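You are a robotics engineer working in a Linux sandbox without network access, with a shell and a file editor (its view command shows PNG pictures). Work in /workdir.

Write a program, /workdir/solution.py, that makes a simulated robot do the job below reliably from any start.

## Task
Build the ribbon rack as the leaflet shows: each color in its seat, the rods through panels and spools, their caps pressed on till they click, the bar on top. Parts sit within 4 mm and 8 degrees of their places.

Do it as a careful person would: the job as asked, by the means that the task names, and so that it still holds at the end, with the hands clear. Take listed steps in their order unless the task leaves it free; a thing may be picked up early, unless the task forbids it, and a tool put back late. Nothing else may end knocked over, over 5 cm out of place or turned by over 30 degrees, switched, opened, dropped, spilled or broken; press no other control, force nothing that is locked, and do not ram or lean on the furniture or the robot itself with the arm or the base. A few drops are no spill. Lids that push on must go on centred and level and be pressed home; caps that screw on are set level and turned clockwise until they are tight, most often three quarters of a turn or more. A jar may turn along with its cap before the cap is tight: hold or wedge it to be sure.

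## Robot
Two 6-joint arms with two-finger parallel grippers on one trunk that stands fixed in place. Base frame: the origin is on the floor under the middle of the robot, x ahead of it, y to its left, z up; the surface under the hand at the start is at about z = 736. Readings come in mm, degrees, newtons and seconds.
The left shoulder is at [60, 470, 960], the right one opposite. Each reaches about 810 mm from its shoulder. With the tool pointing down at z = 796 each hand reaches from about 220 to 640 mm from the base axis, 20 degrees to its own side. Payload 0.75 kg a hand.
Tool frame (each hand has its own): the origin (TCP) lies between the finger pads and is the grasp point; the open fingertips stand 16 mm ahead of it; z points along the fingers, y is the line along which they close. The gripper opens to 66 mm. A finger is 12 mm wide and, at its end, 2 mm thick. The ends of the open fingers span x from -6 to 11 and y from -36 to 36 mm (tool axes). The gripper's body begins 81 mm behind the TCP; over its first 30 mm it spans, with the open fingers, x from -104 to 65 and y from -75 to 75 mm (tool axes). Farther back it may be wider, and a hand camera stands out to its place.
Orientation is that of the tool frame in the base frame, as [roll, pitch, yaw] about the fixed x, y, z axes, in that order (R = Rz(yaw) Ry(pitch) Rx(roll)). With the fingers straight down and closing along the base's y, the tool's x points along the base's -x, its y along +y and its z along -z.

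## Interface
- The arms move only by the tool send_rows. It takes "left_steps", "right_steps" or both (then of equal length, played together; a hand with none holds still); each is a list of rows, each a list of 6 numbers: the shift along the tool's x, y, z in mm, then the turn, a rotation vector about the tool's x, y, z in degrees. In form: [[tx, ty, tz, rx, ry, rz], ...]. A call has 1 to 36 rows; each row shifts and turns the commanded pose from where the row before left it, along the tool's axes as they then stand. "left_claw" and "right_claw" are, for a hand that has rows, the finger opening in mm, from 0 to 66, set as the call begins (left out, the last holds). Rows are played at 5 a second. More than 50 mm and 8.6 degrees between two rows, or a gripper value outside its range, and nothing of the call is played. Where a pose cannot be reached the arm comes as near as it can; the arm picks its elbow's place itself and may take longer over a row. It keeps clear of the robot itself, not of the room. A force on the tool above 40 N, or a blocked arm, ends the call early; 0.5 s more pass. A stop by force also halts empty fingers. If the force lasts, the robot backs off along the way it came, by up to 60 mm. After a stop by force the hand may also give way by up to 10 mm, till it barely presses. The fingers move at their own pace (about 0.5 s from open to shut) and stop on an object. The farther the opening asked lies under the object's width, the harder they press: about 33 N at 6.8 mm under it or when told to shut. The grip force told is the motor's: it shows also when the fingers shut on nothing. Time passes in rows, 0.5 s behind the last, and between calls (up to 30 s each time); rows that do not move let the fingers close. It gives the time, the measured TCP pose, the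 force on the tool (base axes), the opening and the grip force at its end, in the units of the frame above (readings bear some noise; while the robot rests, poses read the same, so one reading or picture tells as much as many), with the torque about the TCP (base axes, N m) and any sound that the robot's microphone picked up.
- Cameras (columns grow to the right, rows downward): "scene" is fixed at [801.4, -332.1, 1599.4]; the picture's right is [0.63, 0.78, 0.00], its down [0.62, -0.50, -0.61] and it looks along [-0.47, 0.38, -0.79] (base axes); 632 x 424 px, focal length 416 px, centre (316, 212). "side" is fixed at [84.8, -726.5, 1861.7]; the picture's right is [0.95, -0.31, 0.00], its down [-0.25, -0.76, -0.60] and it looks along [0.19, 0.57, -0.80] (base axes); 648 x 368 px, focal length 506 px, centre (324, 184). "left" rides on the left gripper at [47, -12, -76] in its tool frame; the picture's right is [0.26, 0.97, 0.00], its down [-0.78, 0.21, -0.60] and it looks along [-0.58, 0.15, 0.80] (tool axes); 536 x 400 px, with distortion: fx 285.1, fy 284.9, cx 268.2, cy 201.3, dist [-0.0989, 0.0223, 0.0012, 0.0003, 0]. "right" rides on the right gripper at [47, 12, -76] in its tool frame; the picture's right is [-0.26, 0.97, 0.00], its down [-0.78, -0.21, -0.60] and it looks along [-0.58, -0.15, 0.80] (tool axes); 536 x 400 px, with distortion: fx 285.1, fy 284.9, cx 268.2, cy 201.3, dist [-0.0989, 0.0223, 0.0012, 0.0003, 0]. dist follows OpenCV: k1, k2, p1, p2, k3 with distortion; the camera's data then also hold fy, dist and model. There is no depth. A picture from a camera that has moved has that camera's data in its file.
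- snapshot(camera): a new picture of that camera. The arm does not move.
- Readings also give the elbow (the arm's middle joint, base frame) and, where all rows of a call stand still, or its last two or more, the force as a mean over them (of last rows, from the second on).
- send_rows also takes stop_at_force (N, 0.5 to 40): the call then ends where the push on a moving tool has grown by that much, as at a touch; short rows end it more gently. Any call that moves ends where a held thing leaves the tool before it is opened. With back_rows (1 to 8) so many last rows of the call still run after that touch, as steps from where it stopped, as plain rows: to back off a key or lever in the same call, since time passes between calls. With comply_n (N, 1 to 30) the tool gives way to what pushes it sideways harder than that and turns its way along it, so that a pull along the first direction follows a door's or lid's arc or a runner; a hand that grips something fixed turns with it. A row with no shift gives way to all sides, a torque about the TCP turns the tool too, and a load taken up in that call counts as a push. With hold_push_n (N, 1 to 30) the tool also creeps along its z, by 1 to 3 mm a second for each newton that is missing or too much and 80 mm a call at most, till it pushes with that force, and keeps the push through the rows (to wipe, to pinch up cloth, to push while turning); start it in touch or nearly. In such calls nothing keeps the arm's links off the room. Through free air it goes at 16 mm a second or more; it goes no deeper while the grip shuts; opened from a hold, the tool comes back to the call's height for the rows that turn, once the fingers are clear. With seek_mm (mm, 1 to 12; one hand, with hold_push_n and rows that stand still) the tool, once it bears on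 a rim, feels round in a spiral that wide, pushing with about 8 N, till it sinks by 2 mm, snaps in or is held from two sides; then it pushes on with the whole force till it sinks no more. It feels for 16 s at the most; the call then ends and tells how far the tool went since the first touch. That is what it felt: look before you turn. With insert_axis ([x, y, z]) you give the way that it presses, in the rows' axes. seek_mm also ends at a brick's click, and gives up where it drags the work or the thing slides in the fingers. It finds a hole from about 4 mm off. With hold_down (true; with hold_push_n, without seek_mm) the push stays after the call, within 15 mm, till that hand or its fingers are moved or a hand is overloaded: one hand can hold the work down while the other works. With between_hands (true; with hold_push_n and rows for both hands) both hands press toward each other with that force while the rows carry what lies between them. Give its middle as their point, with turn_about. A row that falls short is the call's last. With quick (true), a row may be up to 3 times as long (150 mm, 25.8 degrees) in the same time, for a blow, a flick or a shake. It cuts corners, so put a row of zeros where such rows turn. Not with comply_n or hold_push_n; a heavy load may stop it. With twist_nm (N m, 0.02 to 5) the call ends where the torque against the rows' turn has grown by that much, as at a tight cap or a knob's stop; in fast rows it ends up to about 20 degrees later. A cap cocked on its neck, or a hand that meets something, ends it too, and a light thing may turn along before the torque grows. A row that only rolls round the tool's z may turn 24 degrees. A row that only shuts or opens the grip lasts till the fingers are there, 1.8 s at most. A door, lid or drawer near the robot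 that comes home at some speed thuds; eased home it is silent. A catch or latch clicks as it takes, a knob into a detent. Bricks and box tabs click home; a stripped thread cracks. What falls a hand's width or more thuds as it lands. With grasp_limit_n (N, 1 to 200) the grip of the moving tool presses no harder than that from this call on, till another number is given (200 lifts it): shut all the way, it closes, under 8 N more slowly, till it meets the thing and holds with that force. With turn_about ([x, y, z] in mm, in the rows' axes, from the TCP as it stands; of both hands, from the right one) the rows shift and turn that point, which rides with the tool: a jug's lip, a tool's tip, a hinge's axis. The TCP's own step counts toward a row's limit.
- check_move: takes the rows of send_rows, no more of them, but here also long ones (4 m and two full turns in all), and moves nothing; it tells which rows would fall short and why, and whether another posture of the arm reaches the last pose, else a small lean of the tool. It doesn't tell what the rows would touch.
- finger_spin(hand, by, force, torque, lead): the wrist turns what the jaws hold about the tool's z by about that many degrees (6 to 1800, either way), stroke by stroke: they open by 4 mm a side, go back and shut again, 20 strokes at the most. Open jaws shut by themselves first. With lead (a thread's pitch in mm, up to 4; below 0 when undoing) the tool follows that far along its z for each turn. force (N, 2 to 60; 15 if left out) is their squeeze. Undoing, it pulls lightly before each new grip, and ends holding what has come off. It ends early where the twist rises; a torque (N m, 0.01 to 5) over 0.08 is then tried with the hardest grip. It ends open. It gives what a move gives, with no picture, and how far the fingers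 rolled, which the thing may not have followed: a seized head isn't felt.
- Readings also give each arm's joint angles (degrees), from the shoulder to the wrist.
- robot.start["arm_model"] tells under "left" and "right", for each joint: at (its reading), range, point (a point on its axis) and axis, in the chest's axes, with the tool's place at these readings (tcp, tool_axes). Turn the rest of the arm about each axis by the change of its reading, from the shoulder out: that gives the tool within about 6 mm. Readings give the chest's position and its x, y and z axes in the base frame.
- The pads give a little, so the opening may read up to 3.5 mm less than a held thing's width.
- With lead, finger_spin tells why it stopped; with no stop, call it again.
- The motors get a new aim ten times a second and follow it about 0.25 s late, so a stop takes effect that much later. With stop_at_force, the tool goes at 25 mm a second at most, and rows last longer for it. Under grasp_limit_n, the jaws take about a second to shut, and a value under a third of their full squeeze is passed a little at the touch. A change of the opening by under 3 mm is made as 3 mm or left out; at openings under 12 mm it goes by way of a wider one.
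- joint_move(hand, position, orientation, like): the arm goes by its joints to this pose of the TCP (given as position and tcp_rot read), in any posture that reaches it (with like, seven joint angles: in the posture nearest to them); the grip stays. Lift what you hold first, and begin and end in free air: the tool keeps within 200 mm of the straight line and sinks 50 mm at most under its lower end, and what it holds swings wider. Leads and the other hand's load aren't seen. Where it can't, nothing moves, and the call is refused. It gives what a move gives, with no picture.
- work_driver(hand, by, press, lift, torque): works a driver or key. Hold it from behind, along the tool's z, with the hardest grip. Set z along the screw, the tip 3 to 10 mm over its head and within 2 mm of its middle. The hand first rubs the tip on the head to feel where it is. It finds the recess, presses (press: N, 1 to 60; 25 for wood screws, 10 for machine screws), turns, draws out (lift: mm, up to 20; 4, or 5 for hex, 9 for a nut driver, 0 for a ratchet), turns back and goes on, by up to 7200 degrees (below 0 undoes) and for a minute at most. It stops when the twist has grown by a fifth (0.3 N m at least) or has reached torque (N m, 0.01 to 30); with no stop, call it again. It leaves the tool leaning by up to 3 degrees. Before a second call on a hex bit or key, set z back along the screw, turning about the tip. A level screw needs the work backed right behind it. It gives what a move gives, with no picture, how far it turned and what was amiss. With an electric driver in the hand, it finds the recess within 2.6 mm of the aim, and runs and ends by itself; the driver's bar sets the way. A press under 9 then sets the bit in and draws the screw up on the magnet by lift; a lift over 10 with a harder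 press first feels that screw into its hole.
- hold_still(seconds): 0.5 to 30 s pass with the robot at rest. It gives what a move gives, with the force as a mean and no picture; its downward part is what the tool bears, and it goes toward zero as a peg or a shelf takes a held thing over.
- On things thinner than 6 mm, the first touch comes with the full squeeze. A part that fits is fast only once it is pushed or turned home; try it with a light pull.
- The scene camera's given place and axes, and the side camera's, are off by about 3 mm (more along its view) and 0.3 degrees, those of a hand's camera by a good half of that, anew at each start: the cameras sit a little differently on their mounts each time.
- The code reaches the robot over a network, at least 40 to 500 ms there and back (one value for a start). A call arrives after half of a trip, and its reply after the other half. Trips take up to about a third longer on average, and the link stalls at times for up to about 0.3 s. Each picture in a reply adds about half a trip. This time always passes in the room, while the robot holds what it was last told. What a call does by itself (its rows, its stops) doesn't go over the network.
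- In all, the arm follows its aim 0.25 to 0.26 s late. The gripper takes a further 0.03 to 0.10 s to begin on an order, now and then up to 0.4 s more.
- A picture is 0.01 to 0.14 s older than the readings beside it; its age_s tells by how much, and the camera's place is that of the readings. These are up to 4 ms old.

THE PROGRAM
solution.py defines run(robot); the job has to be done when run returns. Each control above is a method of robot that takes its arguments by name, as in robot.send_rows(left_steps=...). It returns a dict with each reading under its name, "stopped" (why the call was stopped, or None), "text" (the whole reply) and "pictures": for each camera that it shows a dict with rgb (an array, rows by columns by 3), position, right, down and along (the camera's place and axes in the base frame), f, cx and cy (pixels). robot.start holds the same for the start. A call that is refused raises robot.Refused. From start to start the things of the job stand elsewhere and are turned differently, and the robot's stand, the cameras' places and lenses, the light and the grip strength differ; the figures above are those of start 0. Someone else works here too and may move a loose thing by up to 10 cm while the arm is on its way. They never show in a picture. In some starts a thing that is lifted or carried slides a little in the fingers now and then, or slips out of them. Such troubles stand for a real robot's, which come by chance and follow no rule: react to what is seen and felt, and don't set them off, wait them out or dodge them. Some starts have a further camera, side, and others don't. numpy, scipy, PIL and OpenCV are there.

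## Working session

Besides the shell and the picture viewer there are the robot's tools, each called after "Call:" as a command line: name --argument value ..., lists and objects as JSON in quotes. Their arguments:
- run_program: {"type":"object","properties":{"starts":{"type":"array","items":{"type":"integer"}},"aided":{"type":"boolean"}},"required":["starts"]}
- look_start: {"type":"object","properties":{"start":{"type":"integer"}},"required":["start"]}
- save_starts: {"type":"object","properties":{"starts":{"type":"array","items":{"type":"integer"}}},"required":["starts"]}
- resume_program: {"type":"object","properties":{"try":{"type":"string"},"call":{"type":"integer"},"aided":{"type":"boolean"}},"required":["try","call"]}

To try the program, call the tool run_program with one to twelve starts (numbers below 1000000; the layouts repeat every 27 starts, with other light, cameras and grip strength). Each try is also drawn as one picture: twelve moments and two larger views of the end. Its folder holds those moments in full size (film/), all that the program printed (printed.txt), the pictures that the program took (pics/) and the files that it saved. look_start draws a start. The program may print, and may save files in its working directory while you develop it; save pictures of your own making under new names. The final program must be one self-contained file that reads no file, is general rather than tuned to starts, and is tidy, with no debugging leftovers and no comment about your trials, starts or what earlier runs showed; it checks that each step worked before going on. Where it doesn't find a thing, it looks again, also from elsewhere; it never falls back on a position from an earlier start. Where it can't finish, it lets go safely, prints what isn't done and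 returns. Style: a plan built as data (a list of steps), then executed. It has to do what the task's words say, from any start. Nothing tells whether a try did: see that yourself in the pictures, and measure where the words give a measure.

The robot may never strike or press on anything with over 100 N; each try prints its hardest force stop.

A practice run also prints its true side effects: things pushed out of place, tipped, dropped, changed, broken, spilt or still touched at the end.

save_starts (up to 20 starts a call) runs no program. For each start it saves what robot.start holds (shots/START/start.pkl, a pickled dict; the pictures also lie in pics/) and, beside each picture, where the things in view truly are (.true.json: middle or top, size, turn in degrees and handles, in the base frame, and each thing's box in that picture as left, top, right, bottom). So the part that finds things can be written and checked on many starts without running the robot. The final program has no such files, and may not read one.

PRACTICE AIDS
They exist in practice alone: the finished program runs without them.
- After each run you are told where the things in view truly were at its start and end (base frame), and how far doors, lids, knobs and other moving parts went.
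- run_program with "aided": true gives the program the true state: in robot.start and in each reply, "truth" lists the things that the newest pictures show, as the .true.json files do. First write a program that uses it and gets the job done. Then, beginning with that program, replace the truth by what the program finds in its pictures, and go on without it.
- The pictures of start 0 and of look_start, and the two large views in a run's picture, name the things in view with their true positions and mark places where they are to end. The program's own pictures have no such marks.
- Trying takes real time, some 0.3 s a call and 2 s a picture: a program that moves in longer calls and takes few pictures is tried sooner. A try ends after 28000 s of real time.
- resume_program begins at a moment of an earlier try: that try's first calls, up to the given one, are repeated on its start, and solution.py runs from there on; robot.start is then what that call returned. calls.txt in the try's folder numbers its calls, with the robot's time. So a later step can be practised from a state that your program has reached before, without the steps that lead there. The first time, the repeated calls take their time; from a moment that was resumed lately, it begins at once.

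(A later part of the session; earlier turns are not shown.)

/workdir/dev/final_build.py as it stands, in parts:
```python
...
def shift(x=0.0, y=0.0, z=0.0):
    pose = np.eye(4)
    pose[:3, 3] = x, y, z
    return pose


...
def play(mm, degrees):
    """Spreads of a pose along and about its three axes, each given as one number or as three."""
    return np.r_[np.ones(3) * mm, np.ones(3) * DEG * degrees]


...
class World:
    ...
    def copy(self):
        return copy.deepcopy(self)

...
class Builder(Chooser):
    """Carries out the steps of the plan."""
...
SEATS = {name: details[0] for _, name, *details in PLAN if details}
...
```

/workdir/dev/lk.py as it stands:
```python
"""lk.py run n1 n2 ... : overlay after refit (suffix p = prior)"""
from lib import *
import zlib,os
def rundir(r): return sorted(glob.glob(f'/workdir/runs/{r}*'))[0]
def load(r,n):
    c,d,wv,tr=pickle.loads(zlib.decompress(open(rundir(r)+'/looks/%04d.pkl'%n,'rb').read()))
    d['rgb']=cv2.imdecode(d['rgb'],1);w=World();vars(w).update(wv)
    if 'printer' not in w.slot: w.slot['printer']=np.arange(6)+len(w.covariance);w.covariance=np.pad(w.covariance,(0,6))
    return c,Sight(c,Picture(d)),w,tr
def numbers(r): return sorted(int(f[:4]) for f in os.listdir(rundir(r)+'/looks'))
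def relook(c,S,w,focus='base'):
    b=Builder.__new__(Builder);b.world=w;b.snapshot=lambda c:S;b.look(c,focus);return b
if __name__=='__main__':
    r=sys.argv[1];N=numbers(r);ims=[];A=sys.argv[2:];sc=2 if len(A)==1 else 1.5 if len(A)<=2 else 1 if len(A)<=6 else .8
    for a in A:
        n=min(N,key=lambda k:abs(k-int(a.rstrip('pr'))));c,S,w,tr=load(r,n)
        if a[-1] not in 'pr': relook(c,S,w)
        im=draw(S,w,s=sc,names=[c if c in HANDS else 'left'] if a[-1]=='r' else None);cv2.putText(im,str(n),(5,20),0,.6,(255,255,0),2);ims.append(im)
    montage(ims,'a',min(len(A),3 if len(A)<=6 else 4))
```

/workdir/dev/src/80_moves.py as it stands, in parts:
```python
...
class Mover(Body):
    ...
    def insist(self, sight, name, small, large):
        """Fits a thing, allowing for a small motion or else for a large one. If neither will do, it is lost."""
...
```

View /workdir/v/a.png

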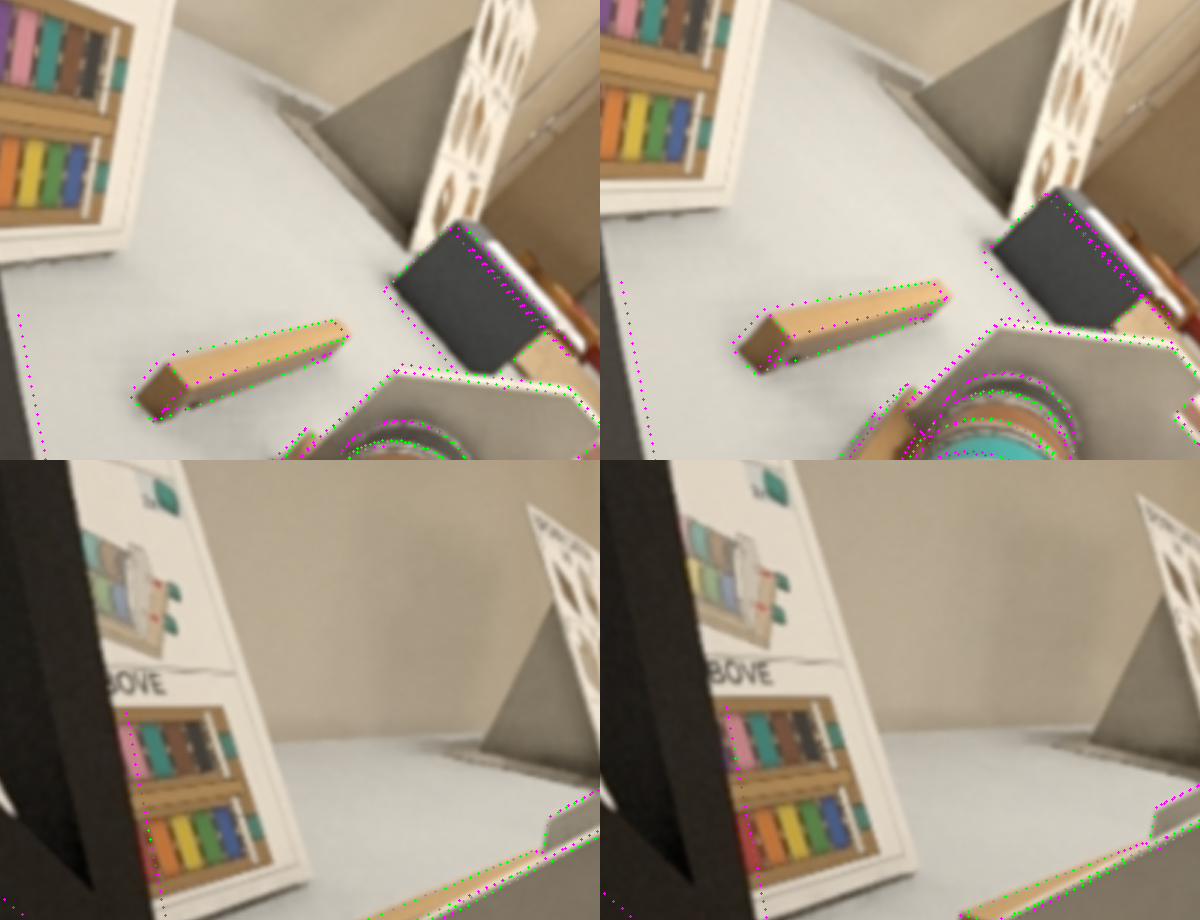

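```bash
cd /workdir/dev; export OMP_NUM_THREADS=1 OPENBLAS_NUM_THREADS=1; cat > t_knob2.py <<'P'
from lk import *
from multiprocessing import Pool
C=[(os.path.basename(d),int(m[1]),m[2]) for k in ('028','031','034','047') for d in sorted(glob.glob(f'/workdir/runs/{k}_*')) for m in re.finditer(r'\[(\d+)\] seated (\w+ rod)',open(d+'/log.txt').read())]
V=[(play((3,.4,.4),.2),play((10,.6,.6),.3)),(play((3,.9,.4),.2),play((10,1.8,.8),.3)),(play((2,1,.5),.2),play((8,2,1),.3)),(play((2,1.2,.7),.2),play((8,2.5,1.5),.3))]
OFF=[(0,0,0),(0,1.5,0),(0,-1.5,0),(0,1,.8),(-4,0,0),(-8,0,0),(-15,0,0)]
def one(a):
    r,n,name=a;c,S,w,tr=load(r,n)
    if w.parent[name]!='base': return None
    relook(c,S,w);out=[]
    for small,large in V:
        row=[]
        for o in OFF:
            b=Builder.__new__(Builder);b.world=w.copy();b.world.local[name]=L=shift(*-np.array(o))@SEATS[name].pose
            try: b.insist(S,name,small,large);row.append((b.world.local[name]-L)[:3,3])
            except Trouble: row.append([np.nan]*3)
        out.append(row)
    return out
if __name__=='__main__':
    with Pool(2) as p: O=np.array([x for x in p.map(one,C) if x])
    print(O.shape)
    for v in range(len(V)):
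        for k,o in enumerate(OFF):
            d=O[:,v,k];n=np.linalg.norm(d,axis=1)
            print(v,o,'lost %.2f'%np.isnan(n).mean(),'seated %.2f'%(n<3).mean(),'mean',np.nanmean(d,0),'sd',np.nanstd(d,0))
P
time python t_knob2.py
```

```text
   pursue base [0.65 0.65] 0.8308664816527906 [-1.06  0.76 -0.6  -0.16  0.24  0.07]
   pursue first rod [0.96 0.96] 0.46405228758169936 [-0.95 -0.03 -0.02  0.   -0.    0.  ]
   pursue first rod [0.36 0.36] 0.34868421052631576 [ 0.32 -0.    0.01  0.    0.    0.  ]
   pursue first rod [0.41 0.41] 0.46405228758169936 [-0.81  0.   -0.02 -0.   -0.   -0.  ]
   pursue first rod [0.9 0.9] 0.33986928104575165 [-0.11  0.37 -0.04 -0.01 -0.   -0.04]
   pursue first rod [0.54 0.97] 0.461038961038961 [-5.11 -0.06 -0.13 -0.   -0.01  0.  ]
   pursue first rod [0.35 0.35] 0.2876712328767123 [-0.32 -0.   -0.01 -0.   -0.    0.  ]
   pursue first rod [0.14 0.14] 0.19285714285714287 [-0.33 -0.02 -0.    0.   -0.    0.  ]
   pursue first rod [0.96 0.96] 0.46405228758169936 [-0.95 -0.05 -0.02 -0.   -0.    0.  ]
   pursue first rod [0.94 0.94] 0.461038961038961 [-1.1   1.19 -0.1  -0.01 -0.01 -0.03]
   pursue first rod [0.94 0.94] 0.461038961038961 [-1.12 -1.33 -0.04  0.01  0.    0.03]
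   pursue first rod [0.94 0.94] 0.3464052287581699 [-0.15  0.72 -0.02 -0.   -0.   -0.02]
   pursue first rod [0.54 0.97] 0.461038961038961 [-5.01 -0.09 -0.21 -0.   -0.01 -0.  ]
   pursue first rod [0.35 0.97] 0.46405228758169936 [-8.96 -0.09 -0.24 -0.   -0.01 -0.  ]
   pursue first rod [0.13 0.13] 0.19285714285714287 [-0.31 -0.08 -0.    0.   -0.    0.  ]
   pursue first rod [0.96 0.96] 0.46405228758169936 [-0.85 -0.05 -0.06 -0.   -0.    0.  ]
   pursue first rod [0.95 0.95] 0.46405228758169936 [-0.97  1.22 -0.17 -0.01 -0.01 -0.03]
   pursue first rod [0.96 0.96] 0.46405228758169936 [-1.01 -1.37 -0.11  0.   -0.    0.03]
   pursue first rod [0.95 0.95] 0.33986928104575165 [-0.13  0.74 -0.02 -0.   -0.   -0.02]
   pursue first rod [0.53 0.97] 0.45751633986928103 [-4.86 -0.1  -0.33 -0.   -0.01 -0.  ]
   pursue first rod [0.35 0.35] 0.2808219178082192 [-0.17 -0.01 -0.01 -0.   -0.    0.  ]
   pursue first rod [0.08 0.08] 0.17857142857142858 [-0.13 -0.1  -0.01  0.   -0.    0.  ]
   pursue first rod [0.96 0.96] 0.46405228758169936 [-0.81 -0.06 -0.11 -0.   -0.    0.  ]
   pursue first rod [0.96 0.96] 0.45751633986928103 [-0.86  1.27 -0.29 -0.01 -0.01 -0.02]
   pursue first rod [0.96 0.96] 0.46405228758169936 [-0.93 -1.44 -0.22  0.   -0.    0.02]
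   pursue first rod [0.95 0.95] 0.33986928104575165 [-0.13  0.78 -0.03 -0.   -0.   -0.01]
   pursue first rod [0.53 0.95] 0.45751633986928103 [-4.57 -0.12 -0.59 -0.   -0.   -0.  ]
   pursue first rod [0.35 0.35] 0.2808219178082192 [-0.17 -0.01 -0.03 -0.   -0.    0.  ]
   pursue first rod [0.05 0.05] 0.17142857142857143 [-0.13 -0.13 -0.01  0.   -0.    0.  ]
   pursue base [0.65 0.65] 0.9286462228870606 [-0.98  0.25 -0.38 -0.1   0.09  0.2 ]
   pursue second rod [0.95 0.95] 0.44871794871794873 [-1.51 -0.15 -0.08  0.   -0.    0.01]
   pursue second rod [0.6  0.89] 0.44871794871794873 [-1.55  0.71 -0.13 -0.01 -0.01 -0.05]
   pursue second rod [0.13 0.13] 0.33766233766233766 [ 0.82  0.01  0.02 -0.    0.    0.  ]
   pursue second rod [0.95 0.95] 0.44516129032258067 [-0.73  0.32 -0.07 -0.01 -0.   -0.03]
   pursue second rod [0.41 0.96] 0.44871794871794873 [-5.49 -0.21 -0.14  0.   -0.01  0.02]
   pursue second rod [0.35 0.35] 0.27702702702702703 [ 0.01 -0.05 -0.    0.   -0.    0.01]
   pursue second rod [0.21 0.21] 0.19014084507042253 [-0.01 -0.02 -0.    0.   -0.    0.  ]
   pursue second rod [0.96 0.96] 0.44871794871794873 [-1.51 -0.25 -0.09  0.   -0.    0.  ]
   pursue second rod [0.96 0.96] 0.44871794871794873 [-1.5   0.97 -0.1  -0.   -0.01 -0.02]
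   pursue second rod [0.36 0.96] 0.44871794871794873 [-1.46 -1.7  -0.19  0.   -0.    0.01]
   pursue second rod [0.98 0.98] 0.44516129032258067 [-0.72  0.53 -0.06 -0.   -0.   -0.01]
   pursue second rod [0.43 0.94] 0.44871794871794873 [-5.36 -0.29 -0.25  0.   -0.01  0.  ]
   pursue second rod [0.37 0.37] 0.27702702702702703 [-0.03 -0.16 -0.01  0.   -0.    0.  ]
   pursue second rod [0.2 0.2] 0.19014084507042253 [-0.03 -0.06 -0.    0.   -0.    0.  ]
   pursue second rod [0.96 0.96] 0.44871794871794873 [-1.34 -0.25 -0.18  0.   -0.01  0.  ]
   pursue second rod [0.96 0.96] 0.44871794871794873 [-1.31  1.01 -0.2  -0.   -0.01 -0.02]
   pursue second rod [0.33 0.96] 0.44871794871794873 [-1.34 -1.74 -0.28  0.   -0.    0.01]
   pursue second rod [0.98 0.98] 0.45161290322580644 [-0.64  0.55 -0.11 -0.   -0.   -0.01]
   pursue second rod [0.43 0.95] 0.44871794871794873 [-5.2  -0.3  -0.39  0.   -0.01  0.  ]
   pursue second rod [0.37 0.37] 0.27702702702702703 [-0.02 -0.17 -0.01  0.   -0.    0.  ]
   pursue second rod [0.21 0.21] 0.19014084507042253 [-0.02 -0.07 -0.    0.   -0.    0.  ]
   pursue second rod [0.96 0.96] 0.44871794871794873 [-1.21 -0.28 -0.3   0.   -0.01  0.  ]
   pursue second rod [0.96 0.96] 0.44871794871794873 [-1.18  1.05 -0.34 -0.   -0.01 -0.01]
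   pursue second rod [0.94 0.94] 0.44871794871794873 [-1.24 -1.6  -0.26  0.01 -0.    0.02]
   pursue second rod [0.98 0.98] 0.45161290322580644 [-0.57  0.56 -0.18 -0.   -0.   -0.01]
   pursue second rod [0.43 0.98] 0.4358974358974359 [-4.86 -0.34 -0.72  0.   -0.01  0.  ]
   pursue second rod [0.37 0.37] 0.27702702702702703 [-0.02 -0.2  -0.02  0.   -0.    0.  ]
   pursue second rod [0.21 0.21] 0.19014084507042253 [-0.02 -0.09 -0.01  0.   -0.    0.  ]
   pursue base [0.66 0.66] 0.9231627610393751 [-0.02  0.13  0.48  0.03 -0.15  0.14]
   pursue first rod [0.86 0.86] 0.43506493506493504 [-1.46 -0.2   0.04  0.01  0.    0.03]
   pursue first rod [0.83 0.83] 0.43790849673202614 [-0.99  0.32 -0.23 -0.01 -0.01 -0.04]
   pursue first rod [0.09 0.09] 0.3092105263157895 [ 0.97  0.02  0.02 -0.    0.   -0.  ]
   pursue first rod [0.9 0.9] 0.43137254901960786 [-0.42  0.05 -0.04 -0.   -0.   -0.01]
   pursue first rod [0.41 0.86] 0.43506493506493504 [-5.52 -0.28  0.04  0.01  0.    0.03]
   pursue first rod [0.34 0.34] 0.2671232876712329 [-0.17 -0.08  0.04  0.    0.    0.01]
   pursue first rod [0.16 0.16] 0.18439716312056736 [-0.58  0.01 -0.02 -0.   -0.   -0.  ]
   pursue first rod [0.86 0.86] 0.43506493506493504 [-1.37 -0.38 -0.02  0.   -0.    0.01]
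   pursue first rod [0.88 0.88] 0.43506493506493504 [-1.16  0.73 -0.16 -0.01 -0.01 -0.02]
   pursue first rod [0.09 0.86] 0.43506493506493504 [-1.54 -1.81  0.05  0.    0.    0.02]
   pursue first rod [0.9 0.9] 0.43137254901960786 [-0.44  0.08 -0.03 -0.   -0.   -0.  ]
   pursue first rod [0.41 0.87] 0.43506493506493504 [-5.33 -0.47 -0.11  0.   -0.    0.01]
   pursue first rod [0.36 0.36] 0.2671232876712329 [-0.19 -0.23  0.03  0.    0.    0.01]
   pursue first rod [0.16 0.16] 0.18439716312056736 [-0.57  0.03 -0.02 -0.   -0.   -0.  ]
   pursue first rod [0.86 0.86] 0.43506493506493504 [-1.21 -0.43 -0.08  0.   -0.    0.01]
   pursue first rod [0.89 0.89] 0.43790849673202614 [-0.98  0.73 -0.23 -0.   -0.01 -0.02]
   pursue first rod [0.1  0.86] 0.43506493506493504 [-1.5  -1.85  0.02  0.    0.    0.02]
   pursue first rod [0.9 0.9] 0.43137254901960786 [-0.39  0.07 -0.05 -0.   -0.   -0.  ]
   pursue first rod [0.42 0.87] 0.44155844155844154 [-5.21 -0.53 -0.2   0.   -0.    0.01]
   pursue first rod [0.35 0.35] 0.273972602739726 [-0.08 -0.25  0.03  0.    0.    0.01]
   pursue first rod [0.16 0.16] 0.1773049645390071 [-0.26  0.03 -0.02 -0.   -0.   -0.  ]
   pursue first rod [0.85 0.85] 0.44155844155844154 [-1.12 -0.48 -0.16  0.   -0.    0.01]
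   pursue first rod [0.88 0.88] 0.43790849673202614 [-0.89  0.72 -0.34 -0.   -0.01 -0.01]
   pursue first rod [0.09 0.86] 0.43506493506493504 [-1.36 -1.94 -0.09  0.   -0.    0.01]
   pursue first rod [0.9 0.9] 0.43137254901960786 [-0.37  0.07 -0.08 -0.   -0.   -0.  ]
   pursue first rod [0.41 0.85] 0.43790849673202614 [-4.98 -0.63 -0.4   0.   -0.    0.  ]
   pursue first rod [0.35 0.35] 0.273972602739726 [-0.08 -0.29  0.04  0.    0.    0.01]
   pursue first rod [0.16 0.16] 0.1773049645390071 [-0.27  0.05 -0.05 -0.   -0.   -0.  ]
   pursue base [0.77 0.77] 0.933502311018339 [-0.31  0.02  0.61 -0.08 -0.14  0.21]
   pursue second rod [0.86 0.86] 0.46 [-1.46  0.25 -0.14 -0.01 -0.01 -0.03]
   pursue second rod [0.43 0.43] 0.4563758389261745 [-0.55  0.06 -0.03 -0.   -0.   -0.01]
   pursue second rod [0.84 0.84] 0.4666666666666667 [-1.61 -0.25 -0.03  0.01 -0.    0.03]
   pursue second rod [0.46 0.46] 0.46308724832214765   pursue base [0.69 0.69] 0.8230842005676443 [-0.39  0.17 -0.18 -0.11 -0.12 -0.1 ]
   pursue first rod [0.96 0.96] 0.4563758389261745 [-0.67 -0.07 -0.04  0.   -0.    0.01]
   pursue first rod [0.48 0.9 ] 0.46308724832214765 [-0.5   0.88 -0.11 -0.02 -0.01 -0.07]
   pursue first rod [0.39 0.39] 0.4563758389261745 [-0.48 -0.08 -0.01  0.    0.    0.01]
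   pursue first rod [0.89 0.89] 0.34459459459459457 [ 0.33  0.41 -0.05 -0.02 -0.01 -0.05]
   pursue first rod [0.46 0.96] 0.4563758389261745 [-4.62 -0.09 -0.07  0.   -0.    0.01]
   pursue first rod [0.38 0.96] 0.46308724832214765 [-8.43 -0.04 -0.05 -0.   -0.    0.01]
   pursue first rod [0.19 0.19] 0.19708029197080293 [-0.11  0.01 -0.   -0.   -0.   -0.  ]
   pursue first rod [0.97 0.97] 0.4563758389261745 [-0.66 -0.1  -0.05 -0.   -0.    0.  ]
   pursue first rod [0.96 0.96] 0.4563758389261745 [-0.6   1.13 -0.07 -0.02 -0.01 -0.03]
   pursue first rod [0.93 0.93] 0.4563758389261745 [-0.7  -1.31 -0.01  0.01  0.    0.04]
   pursue first rod [0.95 0.95] 0.40268456375838924 [ 0.21  0.69 -0.02 -0.01 -0.   -0.02]
   pursue first rod [0.45 0.96] 0.4563758389261745 [-4.56 -0.12 -0.13 -0.   -0.    0.  ]
   pursue first rod [0.38 0.97] 0.46308724832214765 [-8.44 -0.12 -0.07 -0.   -0.    0.  ]
   pursue first rod [0.19 0.19] 0.19708029197080293 [-0.11  0.02 -0.   -0.   -0.   -0.  ]
   pursue first rod [0.97 0.97] 0.4563758389261745 [-0.58 -0.11 -0.09 -0.   -0.    0.  ]
   pursue first rod [0.96 0.96] 0.4563758389261745 [-0.53  1.17 -0.11 -0.01 -0.01 -0.03]
   pursue first rod [0.94 0.94] 0.4563758389261745 [-0.62 -1.37 -0.05  0.01  0.    0.03]
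   pursue first rod [0.95 0.95] 0.4161073825503356 [ 0.18  0.72 -0.02 -0.01 -0.   -0.01]
   pursue first rod [0.46 0.96] 0.46308724832214765 [-4.46 -0.12 -0.2  -0.   -0.    0.  ]
   pursue first rod [0.38 0.38] 0.2746478873239437 [-0.27 -0.01 -0.02 -0.   -0.    0.  ]
   pursue first rod [0.19 0.19] 0.20437956204379562 [-0.03  0.02 -0.   -0.   -0.   -0.  ]
   pursue first rod [0.96 0.96] 0.4563758389261745 [-0.52 -0.12 -0.15 -0.   -0.    0.  ]
   pursue first rod [0.97 0.97] 0.46308724832214765 [-0.48  1.22 -0.17 -0.01 -0.   -0.02]
   pursue first rod [0.95 0.95] 0.4563758389261745 [-0.55 -1.45 -0.11  0.01  0.    0.02]
   pursue first rod [0.95 0.95] 0.40939597315436244 [ 0.18  0.76 -0.02 -0.   -0.   -0.01]
   pursue first rod [0.46 0.97] 0.46308724832214765 [-4.26 -0.12 -0.38 -0.   -0.    0.  ]
   pursue first rod [0.38 0.38] 0.2746478873239437 [-0.27 -0.01 -0.04 -0.   -0.    0.  ]
   pursue first rod [0.18 0.18] 0.20437956204379562 [-0.03  0.03 -0.01 -0.   -0.   -0.  ]
   pursue base [0.68 0.68] 0.917627427184466 [-0.37  0.04 -0.05  0.21 -0.11  0.33]
   pursue second rod [0.96 0.96] 0.45394736842105265 [-0.72 -0.05 -0.03  0.   -0.    0.  ]
   pursue second rod [0.47 0.86] 0.45394736842105265 [-0.66  0.8  -0.09 -0.01 -0.   -0.05]
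   pursue second rod [0.37 0.37] 0.45394736842105265 [-0.09 -0.07 -0.01  0.   -0.    0.01]
   pursue second rod [0.93 0.93] 0.4342105263157895 [ 0.17  0.4  -0.02 -0.01 -0.   -0.03]
   pursue second rod [0.56 0.96] 0.45394736842105265 [-4.69 -0.05 -0.06  0.   -0.    0.  ]
   pursue second rod [0.35 0.56] 0.31543624161073824 [-4.36 -0.06 -0.01  0.   -0.    0.  ]
   pursue second rod [0.18 0.18] 0.19285714285714287 [-0.11  0.   -0.   -0.   -0.   -0.  ]
   pursue second rod [0.96 0.96] 0.45394736842105265 [-0.72 -0.08 -0.04  0.   -0.    0.  ]
   pursue second rod [0.94 0.94] 0.45394736842105265 [-0.69  1.17 -0.05 -0.01 -0.   -0.02]
   pursue second rod [0.95 0.95] 0.45394736842105265 [-0.76 -1.3  -0.01  0.01 -0.    0.03]
   pursue second rod [0.96 0.96] 0.4342105263157895 [ 0.12  0.7  -0.   -0.   -0.   -0.01]
   pursue second rod [0.56 0.97] 0.45394736842105265 [-4.65 -0.09 -0.09  0.   -0.    0.  ]
   pursue second rod [0.35 0.55] 0.31543624161073824 [-4.41 -0.11 -0.03  0.   -0.    0.  ]
   pursue second rod [0.18 0.18] 0.19285714285714287 [-0.11  0.01 -0.   -0.   -0.   -0.  ]
   pursue second rod [0.97 0.97] 0.45394736842105265 [-0.65 -0.08 -0.08  0.   -0.    0.  ]
   pursue second rod [0.96 0.96] 0.45394736842105265 [-0.61  1.2  -0.1  -0.   -0.   -0.02]
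   pursue second rod [0.96 0.96] 0.45394736842105265 [-0.68 -1.36 -0.05  0.01 -0.    0.02]
   pursue second rod [0.97 0.97] 0.4342105263157895 [ 0.11  0.72 -0.   -0.    0.   -0.01]
   pursue second rod [0.56 0.97] 0.45394736842105265 [-4.57 -0.09 -0.16  0.   -0.    0.  ]
   pursue second rod [0.36 0.36] 0.2896551724137931 [-0.19 -0.08 -0.02  0.   -0.    0.  ]
   pursue second rod [0.18 0.18] 0.19285714285714287 [-0.05  0.02 -0.   -0.   -0.   -0.  ]
   pursue second rod [0.97 0.97] 0.45394736842105265 [-0.59 -0.09 -0.13  0.   -0.    0.  ]
   pursue second rod [0.97 0.97] 0.45394736842105265 [-0.55  1.26 -0.16 -0.   -0.   -0.02]
   pursue second rod [0.98 0.98] 0.45394736842105265 [-0.63 -1.43 -0.09  0.01 -0.    0.02]
   pursue second rod [0.96 0.96] 0.4342105263157895 [ 0.09  0.75  0.   -0.    0.   -0.01]
   pursue second rod [0.57 0.97] 0.45394736842105265 [-4.42 -0.11 -0.3   0.   -0.    0.  ]
   pursue second rod [0.36 0.57] 0.31543624161073824 [-4.21 -0.12 -0.13  0.   -0.   -0.  ]
   pursue second rod [0.18 0.18] 0.19285714285714287 [-0.05  0.02 -0.01 -0.   -0.   -0.  ]
   pursue base [0.72 0.72] 0.8138124125058329 [-0.55 -0.35  0.79 -0.14  0.07 -0.01]
   pursue first rod [0.96 0.96] 0.46357615894039733 [-0.57 -0.2   0.    0.    0.    0.02]
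   pursue first rod [0.65 0.92] 0.46357615894039733 [-0.71  0.76 -0.12 -0.01 -0.01 -0.06]
   pursue first rod [0.37 0.37] 0.46357615894039733 [-0.49  0.   -0.01 -0.   -0.    0.  ]
   pursue first rod [0.95 0.95] 0.34 [ 0.2   0.27 -0.02 -0.01 -0.   -0.03]
   pursue first rod [0.54 0.96] 0.46357615894039733 [-4.7  -0.25 -0.12  0.   -0.    0.02]
   pursue first rod [0.3  0.98] 0.46357615894039733 [-8.68 -0.26 -0.13  0.   -0.01  0.03]
   pursue first rod [0. 0.] 0.16666666666666666 [-0.01 -0.   -0.    0.   -0.    0.  ]
   pursue first rod [0.97 0.97] 0.45695364238410596 [-0.56 -0.33 -0.01  0.    0.    0.01]
   pursue first rod [0.96 0.96] 0.46357615894039733 [-0.72  0.93 -0.08 -0.01 -0.   -0.02]
   pursue first rod [0.36 0.98] 0.45695364238410596 [-0.68 -1.8  -0.16  0.   -0.    0.02]
   pursue first rod [0.95 0.95] 0.34 [ 0.18  0.47 -0.01 -0.   -0.   -0.01]
   pursue first rod [0.53 0.98] 0.45695364238410596 [-4.62 -0.36 -0.21 -0.   -0.    0.  ]
   pursue first rod [0.31 0.98] 0.45695364238410596 [-8.59 -0.36 -0.23 -0.   -0.01  0.01]
   pursue first rod [0. 0.] 0.16666666666666666 [-0.01 -0.   -0.    0.   -0.    0.  ]
   pursue first rod [0.97 0.97] 0.45695364238410596 [-0.5  -0.34 -0.03  0.   -0.    0.01]
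   pursue first rod [0.96 0.96] 0.45695364238410596 [-0.63  0.95 -0.14 -0.01 -0.01 -0.02]
   pursue first rod [0.36 0.98] 0.45695364238410596 [-0.58 -1.82 -0.24 -0.   -0.    0.01]
< truncated lines 168-2553 >
... second rod [0.94 0.94] 0.45806451612903226 [-0.98  1.07 -0.09 -0.   -0.   -0.02]
   pursue second rod [0.48 0.96] 0.45806451612903226 [-0.96 -1.64 -0.14  0.   -0.    0.01]
   pursue second rod [0.96 0.96] 0.45161290322580644 [-0.2   0.6  -0.03 -0.   -0.   -0.01]
   pursue second rod [0.47 0.96] 0.45806451612903226 [-4.86 -0.21 -0.2   0.   -0.01 -0.  ]
   pursue second rod [0.35 0.35] 0.2857142857142857 [ 0.33 -0.11  0.    0.    0.    0.  ]
   pursue second rod [0.2 0.2] 0.20422535211267606 [-0.16 -0.07 -0.    0.    0.    0.  ]
   pursue second rod [0.96 0.96] 0.45806451612903226 [-0.88 -0.19 -0.13  0.   -0.   -0.  ]
   pursue second rod [0.93 0.93] 0.45806451612903226 [-0.86  1.1  -0.16 -0.   -0.01 -0.02]
   pursue second rod [0.94 0.94] 0.45806451612903226 [-0.9  -1.45 -0.1   0.01 -0.    0.02]
   pursue second rod [0.95 0.95] 0.44516129032258067 [-0.16  0.62 -0.05 -0.   -0.   -0.01]
   pursue second rod [0.47 0.96] 0.45806451612903226 [-4.73 -0.22 -0.31  0.   -0.01 -0.  ]
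   pursue second rod [0.37 0.37] 0.2925170068027211 [ 0.08 -0.12 -0.    0.   -0.    0.  ]
   pursue second rod [0.21 0.21] 0.20422535211267606 [-0.06 -0.08 -0.    0.    0.    0.  ]
   pursue second rod [0.96 0.96] 0.45806451612903226 [-0.78 -0.2  -0.23  0.   -0.   -0.  ]
   pursue second rod [0.95 0.95] 0.45806451612903226 [-0.75  1.15 -0.26 -0.   -0.   -0.02]
   pursue second rod [0.95 0.95] 0.45806451612903226 [-0.82 -1.54 -0.19  0.01 -0.    0.01]
   pursue second rod [0.95 0.95] 0.44516129032258067 [-0.13  0.64 -0.09 -0.   -0.   -0.01]
   pursue second rod [0.47 0.95] 0.45806451612903226 [-4.47 -0.24 -0.55  0.   -0.   -0.  ]
   pursue second rod [0.37 0.37] 0.2925170068027211 [ 0.08 -0.13 -0.    0.   -0.    0.  ]
   pursue second rod [0.21 0.21] 0.20422535211267606 [-0.06 -0.1  -0.    0.    0.    0.  ]
   pursue base [0.62 0.62] 0.7876618431073876 [-1.13  0.32  0.35 -0.13  0.04  0.26]
   pursue first rod [0.97 0.97] 0.45806451612903226 [-0.46  0.18 -0.03 -0.01 -0.   -0.02]
   pursue first rod [0.38 0.38] 0.33116883116883117 [-0.03 -0.02  0.    0.    0.    0.  ]
   pursue first rod [0.53 0.94] 0.45806451612903226 [-0.69 -0.79 -0.11  0.01  0.    0.06]
   pursue first rod [0.4 0.4] 0.33116883116883117 [ 0.24  0.03  0.01 -0.   -0.   -0.  ]
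   pursue first rod [0.45 0.99] 0.45806451612903226 [-4.64  0.22 -0.17 -0.01 -0.01 -0.02]
   pursue first rod [0.28 0.99] 0.45806451612903226 [-8.61  0.22 -0.19 -0.01 -0.02 -0.02]
   pursue first rod [0.05 0.05] 0.1619718309859155 [ 0.01  0.01  0.   -0.   -0.   -0.  ]
   pursue first rod [0.96 0.96] 0.45806451612903226 [-0.46  0.29 -0.02 -0.   -0.   -0.01]
   pursue first rod [0.39 0.99] 0.45806451612903226 [-0.57  1.73 -0.25 -0.01 -0.01 -0.02]
   pursue first rod [0.98 0.98] 0.45806451612903226 [-0.68 -0.99 -0.08  0.   -0.    0.02]
   pursue first rod [0.98 0.98] 0.33116883116883117 [ 0.25  1.09 -0.01 -0.01 -0.   -0.03]
   pursue first rod [0.46 0.99] 0.45806451612903226 [-4.53  0.3  -0.28 -0.   -0.01 -0.  ]
   pursue first rod [0.33 0.99] 0.45806451612903226 [-8.51  0.3  -0.3  -0.   -0.01 -0.  ]
   pursue first rod [0.05 0.05] 0.1619718309859155 [-0.01  0.05 -0.   -0.   -0.   -0.  ]
   pursue first rod [0.96 0.96] 0.45806451612903226 [-0.42  0.3  -0.04 -0.   -0.   -0.01]
   pursue first rod [0.39 0.99] 0.45806451612903226 [-0.45  1.75 -0.36 -0.01 -0.01 -0.01]
   pursue first rod [0.98 0.98] 0.45806451612903226 [-0.59 -1.02 -0.15  0.   -0.    0.02]
   pursue first rod [0.96 0.96] 0.33116883116883117 [ 0.22  1.13  0.   -0.01 -0.   -0.03]
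   pursue first rod [0.42 0.99] 0.45806451612903226 [-4.36  0.31 -0.42 -0.   -0.01 -0.  ]
   pursue first rod [0.29 0.29] 0.272108843537415 [-0.11  0.21 -0.02 -0.   -0.   -0.  ]
   pursue first rod [0.02 0.02] 0.1619718309859155 [-0.01  0.06  0.   -0.   -0.   -0.  ]
   pursue first rod [0.96 0.96] 0.45806451612903226 [-0.39  0.31 -0.08 -0.   -0.   -0.01]
   pursue first rod [0.99 0.99] 0.45806451612903226 [-0.52  1.63 -0.26 -0.01 -0.01 -0.02]
   pursue first rod [0.99 0.99] 0.45806451612903226 [-0.49 -1.07 -0.26  0.   -0.    0.01]
   pursue first rod [0.98 0.98] 0.33116883116883117 [ 0.21  1.18  0.02 -0.01 -0.   -0.02]
   pursue first rod [0.44 0.99] 0.3246753246753247 [-3.99  0.33 -0.77 -0.   -0.01 -0.  ]
   pursue first rod [0.3 0.3] 0.272108843537415 [-0.12  0.24 -0.03 -0.   -0.   -0.  ]
   pursue first rod [0.03 0.03] 0.1619718309859155 [-0.01  0.08 -0.   -0.   -0.   -0.  ]
   pursue base [0.69 0.69] 0.9370478682468831 [ 1.59 -0.77 -0.66  0.01  0.27  0.22]
   pursue second rod [0.42 0.97] 0.46 [-3.71  0.51 -0.15 -0.01 -0.01 -0.05]
   pursue second rod [0.37 0.37] 0.3469387755102041 [ 0.12  0.    0.01 -0.    0.    0.  ]
   pursue second rod [0.4  0.95] 0.46 [-3.75 -0.52 -0.1   0.01 -0.    0.05]
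   pursue second rod [0.35 0.35] 0.3469387755102041 [ 0.17 -0.05  0.02  0.    0.    0.01]
   pursue second rod [0.3  0.98] 0.46 [-7.7   0.52 -0.17 -0.01 -0.01 -0.06]
   pursue second rod [0.22 0.22] 0.2857142857142857 [ 0.41  0.05  0.01 -0.    0.   -0.01]
   pursue second rod [0.08 0.08] 0.21481481481481482 [-0.11 -0.   -0.    0.   -0.    0.  ]
   pursue second rod [0.48 0.99] 0.46 [-3.65  0.7  -0.22 -0.   -0.01 -0.01]
   pursue second rod [0.37 0.99] 0.46 [-3.6   2.12 -0.24 -0.   -0.01 -0.02]
   pursue second rod [0.47 0.97] 0.46 [-3.67 -0.73 -0.2   0.   -0.01  0.01]
   pursue second rod [0.41 0.99] 0.46308724832214765 [-2.79  1.63 -0.13 -0.   -0.   -0.02]
   pursue second rod [0.34 0.99] 0.46 [-7.58  0.68 -0.26  0.   -0.01 -0.01]
   pursue second rod [0.26 0.26] 0.29285714285714287 [ 0.28  0.24  0.   -0.    0.   -0.01]
   pursue second rod [0.08 0.08] 0.21481481481481482 [-0.11 -0.01 -0.    0.   -0.    0.  ]
   pursue second rod [0.49 0.99] 0.4533333333333333 [-3.51  0.69 -0.33  0.   -0.01 -0.01]
   pursue second rod [0.38 0.99] 0.4533333333333333 [-3.47  2.14 -0.35 -0.   -0.01 -0.02]
   pursue second rod [0.47 0.98] 0.4533333333333333 [-3.52 -0.75 -0.31  0.   -0.01  0.  ]
   pursue second rod [0.39 0.99] 0.46308724832214765 [-2.73  1.63 -0.19 -0.   -0.   -0.01]
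   pursue second rod [0.35 0.99] 0.4533333333333333 [-7.38  0.68 -0.41  0.   -0.01 -0.01]
   pursue second rod [0.26 0.26] 0.3 [ 0.12  0.3   0.   -0.    0.   -0.01]
   pursue second rod [0.08 0.08] 0.21481481481481482 [-0.06 -0.01 -0.    0.   -0.    0.  ]
   pursue second rod [0.49 0.99] 0.4533333333333333 [-3.18  0.7  -0.59  0.   -0.   -0.01]
   pursue second rod [0.38 0.99] 0.4533333333333333 [-3.16  2.16 -0.62 -0.   -0.   -0.01]
   pursue second rod [0.47 0.99] 0.4533333333333333 [-3.19 -0.77 -0.58  0.   -0.    0.  ]
   pursue second rod [0.3  0.99] 0.4563758389261745 [-2.52  1.66 -0.35 -0.   -0.   -0.01]
   pursue second rod [0.36 0.99] 0.46308724832214765 [-7.02  0.69 -0.71  0.   -0.01 -0.01]
   pursue second rod [0.28 0.28] 0.3 [ 0.1   0.39  0.   -0.   -0.   -0.01]
   pursue second rod [0.08 0.08] 0.21481481481481482 [-0.06 -0.01 -0.01  0.   -0.    0.  ]
   pursue base [0.65 0.65] 0.9371002132196162 [-1.22 -0.48 -0.13 -0.05  0.2   0.  ]
   pursue second rod [0.49 0.73] 0.4533333333333333 [-1.43  0.53 -0.06 -0.01 -0.   -0.04]
   pursue second rod [0.27 0.27] 0.35135135135135137 [ 0.26  0.05  0.01 -0.    0.   -0.  ]
   pursue second rod [0.96 0.96] 0.4533333333333333 [-1.31 -0.09 -0.09  0.   -0.01  0.01]
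   pursue second rod [0.43 0.43] 0.46308724832214765 [-0.02  0.03 -0.   -0.   -0.   -0.  ]
   pursue second rod [0.19 0.71] 0.4533333333333333 [-5.35  0.49 -0.08 -0.   -0.01 -0.04]
   pursue second rod [0.14 0.14] 0.28169014084507044 [ 0.55 -0.01  0.01 -0.    0.    0.  ]
   pursue second rod [0.07 0.07] 0.17518248175182483 [ 0.26  0.    0.01 -0.    0.   -0.  ]
   pursue second rod [0.96 0.96] 0.4533333333333333 [-1.3   1.07 -0.11 -0.   -0.01 -0.03]
   pursue second rod [0.28 0.28] 0.348993288590604 [ 0.23  0.15  0.01 -0.    0.   -0.  ]
   pursue second rod [0.96 0.96] 0.4533333333333333 [-1.31 -0.15 -0.1   0.   -0.01  0.  ]
   pursue second rod [0.43 0.98] 0.46308724832214765 [-0.29  2.16 -0.18 -0.   -0.   -0.02]
   pursue second rod [0.2  0.98] 0.4533333333333333 [-5.11  1.25 -0.29 -0.   -0.01 -0.02]
   pursue second rod [0.13 0.97] 0.4533333333333333 [-9.05  1.23 -0.31 -0.   -0.01 -0.02]
   pursue second rod [0.07 0.07] 0.17518248175182483 [ 0.26  0.02  0.01 -0.    0.   -0.  ]
   pursue second rod [0.97 0.97] 0.4533333333333333 [-1.09  1.12 -0.2  -0.   -0.01 -0.03]
   pursue second rod [0.39 0.39] 0.42953020134228187 [ 0.04  0.24  0.   -0.    0.   -0.  ]
   pursue second rod [0.97 0.97] 0.4533333333333333 [-1.12 -0.14 -0.18  0.   -0.01 -0.  ]
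   pursue second rod [0.42 0.98] 0.46308724832214765 [-0.21  2.17 -0.25 -0.   -0.   -0.02]
   pursue second rod [0.25 0.98] 0.46 [-4.91  1.24 -0.44 -0.   -0.01 -0.02]
   pursue second rod [0.13 0.44] 0.3055555555555556 [-2.7   1.07 -0.1  -0.   -0.   -0.01]
   pursue second rod [0.06 0.06] 0.17518248175182483 [ 0.12  0.02  0.01 -0.    0.   -0.  ]
   pursue second rod [0.97 0.97] 0.46 [-0.96  1.17 -0.34 -0.   -0.01 -0.02]
   pursue second rod [0.42 0.99] 0.46308724832214765 [-0.67  2.7  -0.69 -0.   -0.   -0.02]
   pursue second rod [0.98 0.98] 0.46 [-1.   -0.17 -0.31  0.   -0.01 -0.  ]
   pursue second rod [0.43 0.97] 0.46308724832214765 [-0.16  2.22 -0.14 -0.   -0.   -0.01]
   pursue second rod [0.42 0.98] 0.4563758389261745 [-4.5   1.23 -0.79 -0.   -0.01 -0.01]
   pursue second rod [0.13 0.44] 0.3055555555555556 [-2.64  1.16 -0.21 -0.   -0.   -0.01]
   pursue second rod [0.06 0.06] 0.17518248175182483 [ 0.12  0.03  0.02 -0.    0.   -0.  ]
   pursue base [0.62 0.62] 0.9508120649651972 [-0.61  0.19  0.25  0.18  0.12  0.07]
   pursue first rod [0.78 0.78] 0.4375 [-1.72 -0.35  0.13  0.02  0.01  0.05]
   pursue first rod [0.87 0.87] 0.44654088050314467 [-1.22  0.19 -0.19 -0.01 -0.01 -0.02]
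   pursue first rod [0.29 0.29] 0.4551282051282051 [-0.95 -0.01 -0.02 -0.   -0.    0.  ]
   pursue first rod [0.85 0.85] 0.44654088050314467 [-0.55 -0.16  0.08  0.01  0.01  0.02]
   pursue first rod [0.32 0.83] 0.44375 [-5.9  -0.55  0.17  0.01  0.01  0.06]
   pursue first rod [0.15 0.15] 0.2781456953642384 [-0.04 -0.04  0.03  0.    0.    0.01]
   pursue first rod [0.1 0.1] 0.1619718309859155 [-0.06  0.   -0.   -0.   -0.    0.  ]
   pursue first rod [0.86 0.86] 0.44025157232704404 [-1.6  -0.78  0.02  0.01  0.    0.02]
   pursue first rod [0.88 0.88] 0.44654088050314467 [-1.34  0.33 -0.13 -0.01 -0.01 -0.01]
   pursue first rod [0.29 0.87] 0.4375 [-1.75 -2.28  0.06  0.01  0.    0.02]
   pursue first rod [0.84 0.84] 0.4430379746835443 [-0.5  -0.29  0.02  0.    0.    0.01]
   pursue first rod [0.4  0.88] 0.44025157232704404 [-5.48 -0.98 -0.11  0.   -0.    0.01]
   pursue first rod [0.2 0.2] 0.2781456953642384 [-0.09 -0.27  0.04  0.    0.    0.01]
   pursue first rod [0.1 0.1] 0.1619718309859155 [-0.06  0.   -0.   -0.   -0.    0.  ]
   pursue first rod [0.86 0.86] 0.44025157232704404 [-1.4  -0.85 -0.05  0.01 -0.    0.02]
   pursue first rod [0.87 0.87] 0.44654088050314467 [-1.16  0.3  -0.21 -0.01 -0.01 -0.01]
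   pursue first rod [0.25 0.87] 0.43125 [-1.67 -2.34  0.02  0.01  0.    0.02]
   pursue first rod [0.84 0.84]
   pursue second rod [0.24 0.24] 0.1956521739130435 [ 0.16 -0.08  0.01  0.    0.    0.  ]
   pursue second rod [0.95 0.95] 0.4503311258278146 [-0.86 -0.42 -0.26  0.   -0.    0.  ]
   pursue second rod [0.97 0.97] 0.4503311258278146 [-0.81  0.9  -0.29 -0.   -0.01 -0.01]
   pursue second rod [0.91 0.91] 0.4503311258278146 [-0.9  -1.73 -0.22  0.01 -0.    0.02]
   pursue second rod [0.95 0.95] 0.45695364238410596 [-0.13  0.44 -0.13 -0.   -0.   -0.01]
   pursue second rod [0.5  0.96] 0.45695364238410596 [-4.42 -0.5  -0.69  0.   -0.01  0.  ]
   pursue second rod [0.42 0.42] 0.2847222222222222 [-0.09 -0.21 -0.02  0.   -0.    0.  ]
   pursue second rod [0.24 0.24] 0.1956521739130435 [ 0.16 -0.1   0.02  0.    0.    0.  ]
 0.43670886075949367 [-0.44 -0.31  0.01  0.    0.    0.01]
   pursue first rod [0.4  0.88] 0.44654088050314467 [-5.34 -1.05 -0.2   0.   -0.    0.01]
   pursue first rod [0.21 0.21] 0.2781456953642384 [-0.06 -0.37  0.06  0.    0.    0.01]
   pursue first rod [0.1 0.1] 0.1619718309859155 [-0.03  0.   -0.   -0.   -0.    0.  ]
   pursue first rod [0.87 0.87] 0.44654088050314467 [-1.31 -0.94 -0.13  0.   -0.    0.02]
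   pursue first rod [0.87 0.87] 0.44654088050314467 [-1.05  0.27 -0.33 -0.   -0.01 -0.  ]
   pursue first rod [0.25 0.88] 0.44025157232704404 [-1.46 -2.47 -0.13  0.    0.    0.01]
   pursue first rod [0.84 0.84] 0.43670886075949367 [-0.43 -0.34 -0.    0.    0.    0.01]
   pursue first rod [0.41 0.89] 0.44654088050314467 [-5.07 -1.19 -0.42  0.   -0.    0.01]
   pursue first rod [0.25 0.25] 0.2781456953642384 [-0.07 -0.52  0.09  0.    0.    0.01]
   pursue first rod [0.1 0.1] 0.1619718309859155 [-0.03  0.   -0.01 -0.   -0.    0.  ]
(93, 4, 7, 3)
0 (0, 0, 0) lost 0.00 seated 0.97 mean [-1.12  0.01 -0.05] sd [0.78 0.22 0.04]
0 (0, 1.5, 0) lost 0.01 seated 0.98 mean [-0.63  0.2  -0.05] sd [0.7  0.26 0.07]
0 (0, -1.5, 0) lost 0.08 seated 0.90 mean [-0.8  -0.19 -0.01] sd [0.72 0.24 0.04]
0 (0, 1, 0.8) lost 0.01 seated 0.98 mean [-0.13  0.24 -0.02] sd [0.6  0.23 0.03]
0 (-4, 0, 0) lost 0.00 seated 0.02 mean [-4.94  0.   -0.1 ] sd [0.91 0.31 0.07]
0 (-8, 0, 0) lost 0.11 seated 0.59 mean [-2.8   0.02 -0.04] sd [3.9  0.16 0.06]
0 (-15, 0, 0) lost 0.24 seated 0.76 mean [-0.03  0.   -0.  ] sd [0.13 0.   0.  ]
1 (0, 0, 0) lost 0.00 seated 0.97 mean [-1.11  0.02 -0.06] sd [0.76 0.43 0.03]
1 (0, 1.5, 0) lost 0.00 seated 0.97 mean [-1.06  1.24 -0.12] sd [0.76 0.57 0.07]
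1 (0, -1.5, 0) lost 0.00 seated 0.96 mean [-1.16 -1.26 -0.07] sd [0.75 0.56 0.07]
1 (0, 1, 0.8) lost 0.00 seated 0.97 mean [-0.28  0.76 -0.03] sd [0.73 0.51 0.04]
1 (-4, 0, 0) lost 0.00 seated 0.02 mean [-4.84  0.01 -0.19] sd [0.88 0.51 0.06]
1 (-8, 0, 0) lost 0.03 seated 0.63 mean [-2.92  0.02 -0.07] sd [3.94 0.33 0.1 ]
1 (-15, 0, 0) lost 0.24 seated 0.76 mean [-0.03  0.   -0.  ] sd [0.13 0.02 0.  ]
2 (0, 0, 0) lost 0.00 seated 0.97 mean [-0.99  0.02 -0.12] sd [0.73 0.45 0.06]
2 (0, 1.5, 0) lost 0.00 seated 0.97 mean [-0.95  1.29 -0.19] sd [0.73 0.56 0.1 ]
2 (0, -1.5, 0) lost 0.00 seated 0.97 mean [-1.06 -1.28 -0.12] sd [0.74 0.55 0.08]
2 (0, 1, 0.8) lost 0.00 seated 0.97 mean [-0.25  0.79 -0.05] sd [0.71 0.52 0.05]
2 (-4, 0, 0) lost 0.00 seated 0.02 mean [-4.69 -0.   -0.31] sd [0.86 0.52 0.09]
2 (-8, 0, 0) lost 0.01 seated 0.98 mean [-0.19  0.02 -0.01] sd [0.61 0.27 0.02]
2 (-15, 0, 0) lost 0.23 seated 0.77 mean [-0.  0. -0.] sd [0.04 0.02 0.  ]
3 (0, 0, 0) lost 0.00 seated 0.97 mean [-0.9   0.01 -0.21] sd [0.7  0.48 0.1 ]
3 (0, 1.5, 0) lost 0.00 seated 0.97 mean [-0.83  1.35 -0.31] sd [0.69 0.56 0.16]
3 (0, -1.5, 0) lost 0.00 seated 0.97 mean [-0.95 -1.33 -0.22] sd [0.71 0.54 0.11]
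3 (0, 1, 0.8) lost 0.00 seated 0.97 mean [-0.22  0.82 -0.08] sd [0.68 0.52 0.08]
3 (-4, 0, 0) lost 0.00 seated 0.02 mean [-4.41 -0.03 -0.55] sd [0.81 0.54 0.18]
3 (-8, 0, 0) lost 0.00 seated 0.96 mean [-0.26  0.03 -0.02] sd [0.84 0.33 0.04]
3 (-15, 0, 0) lost 0.23 seated 0.77 mean [-0.  0. -0.] sd [0.04 0.03 0.01]
real	2m11.094s
user	4m4.933s
sys	0m1.020s
```

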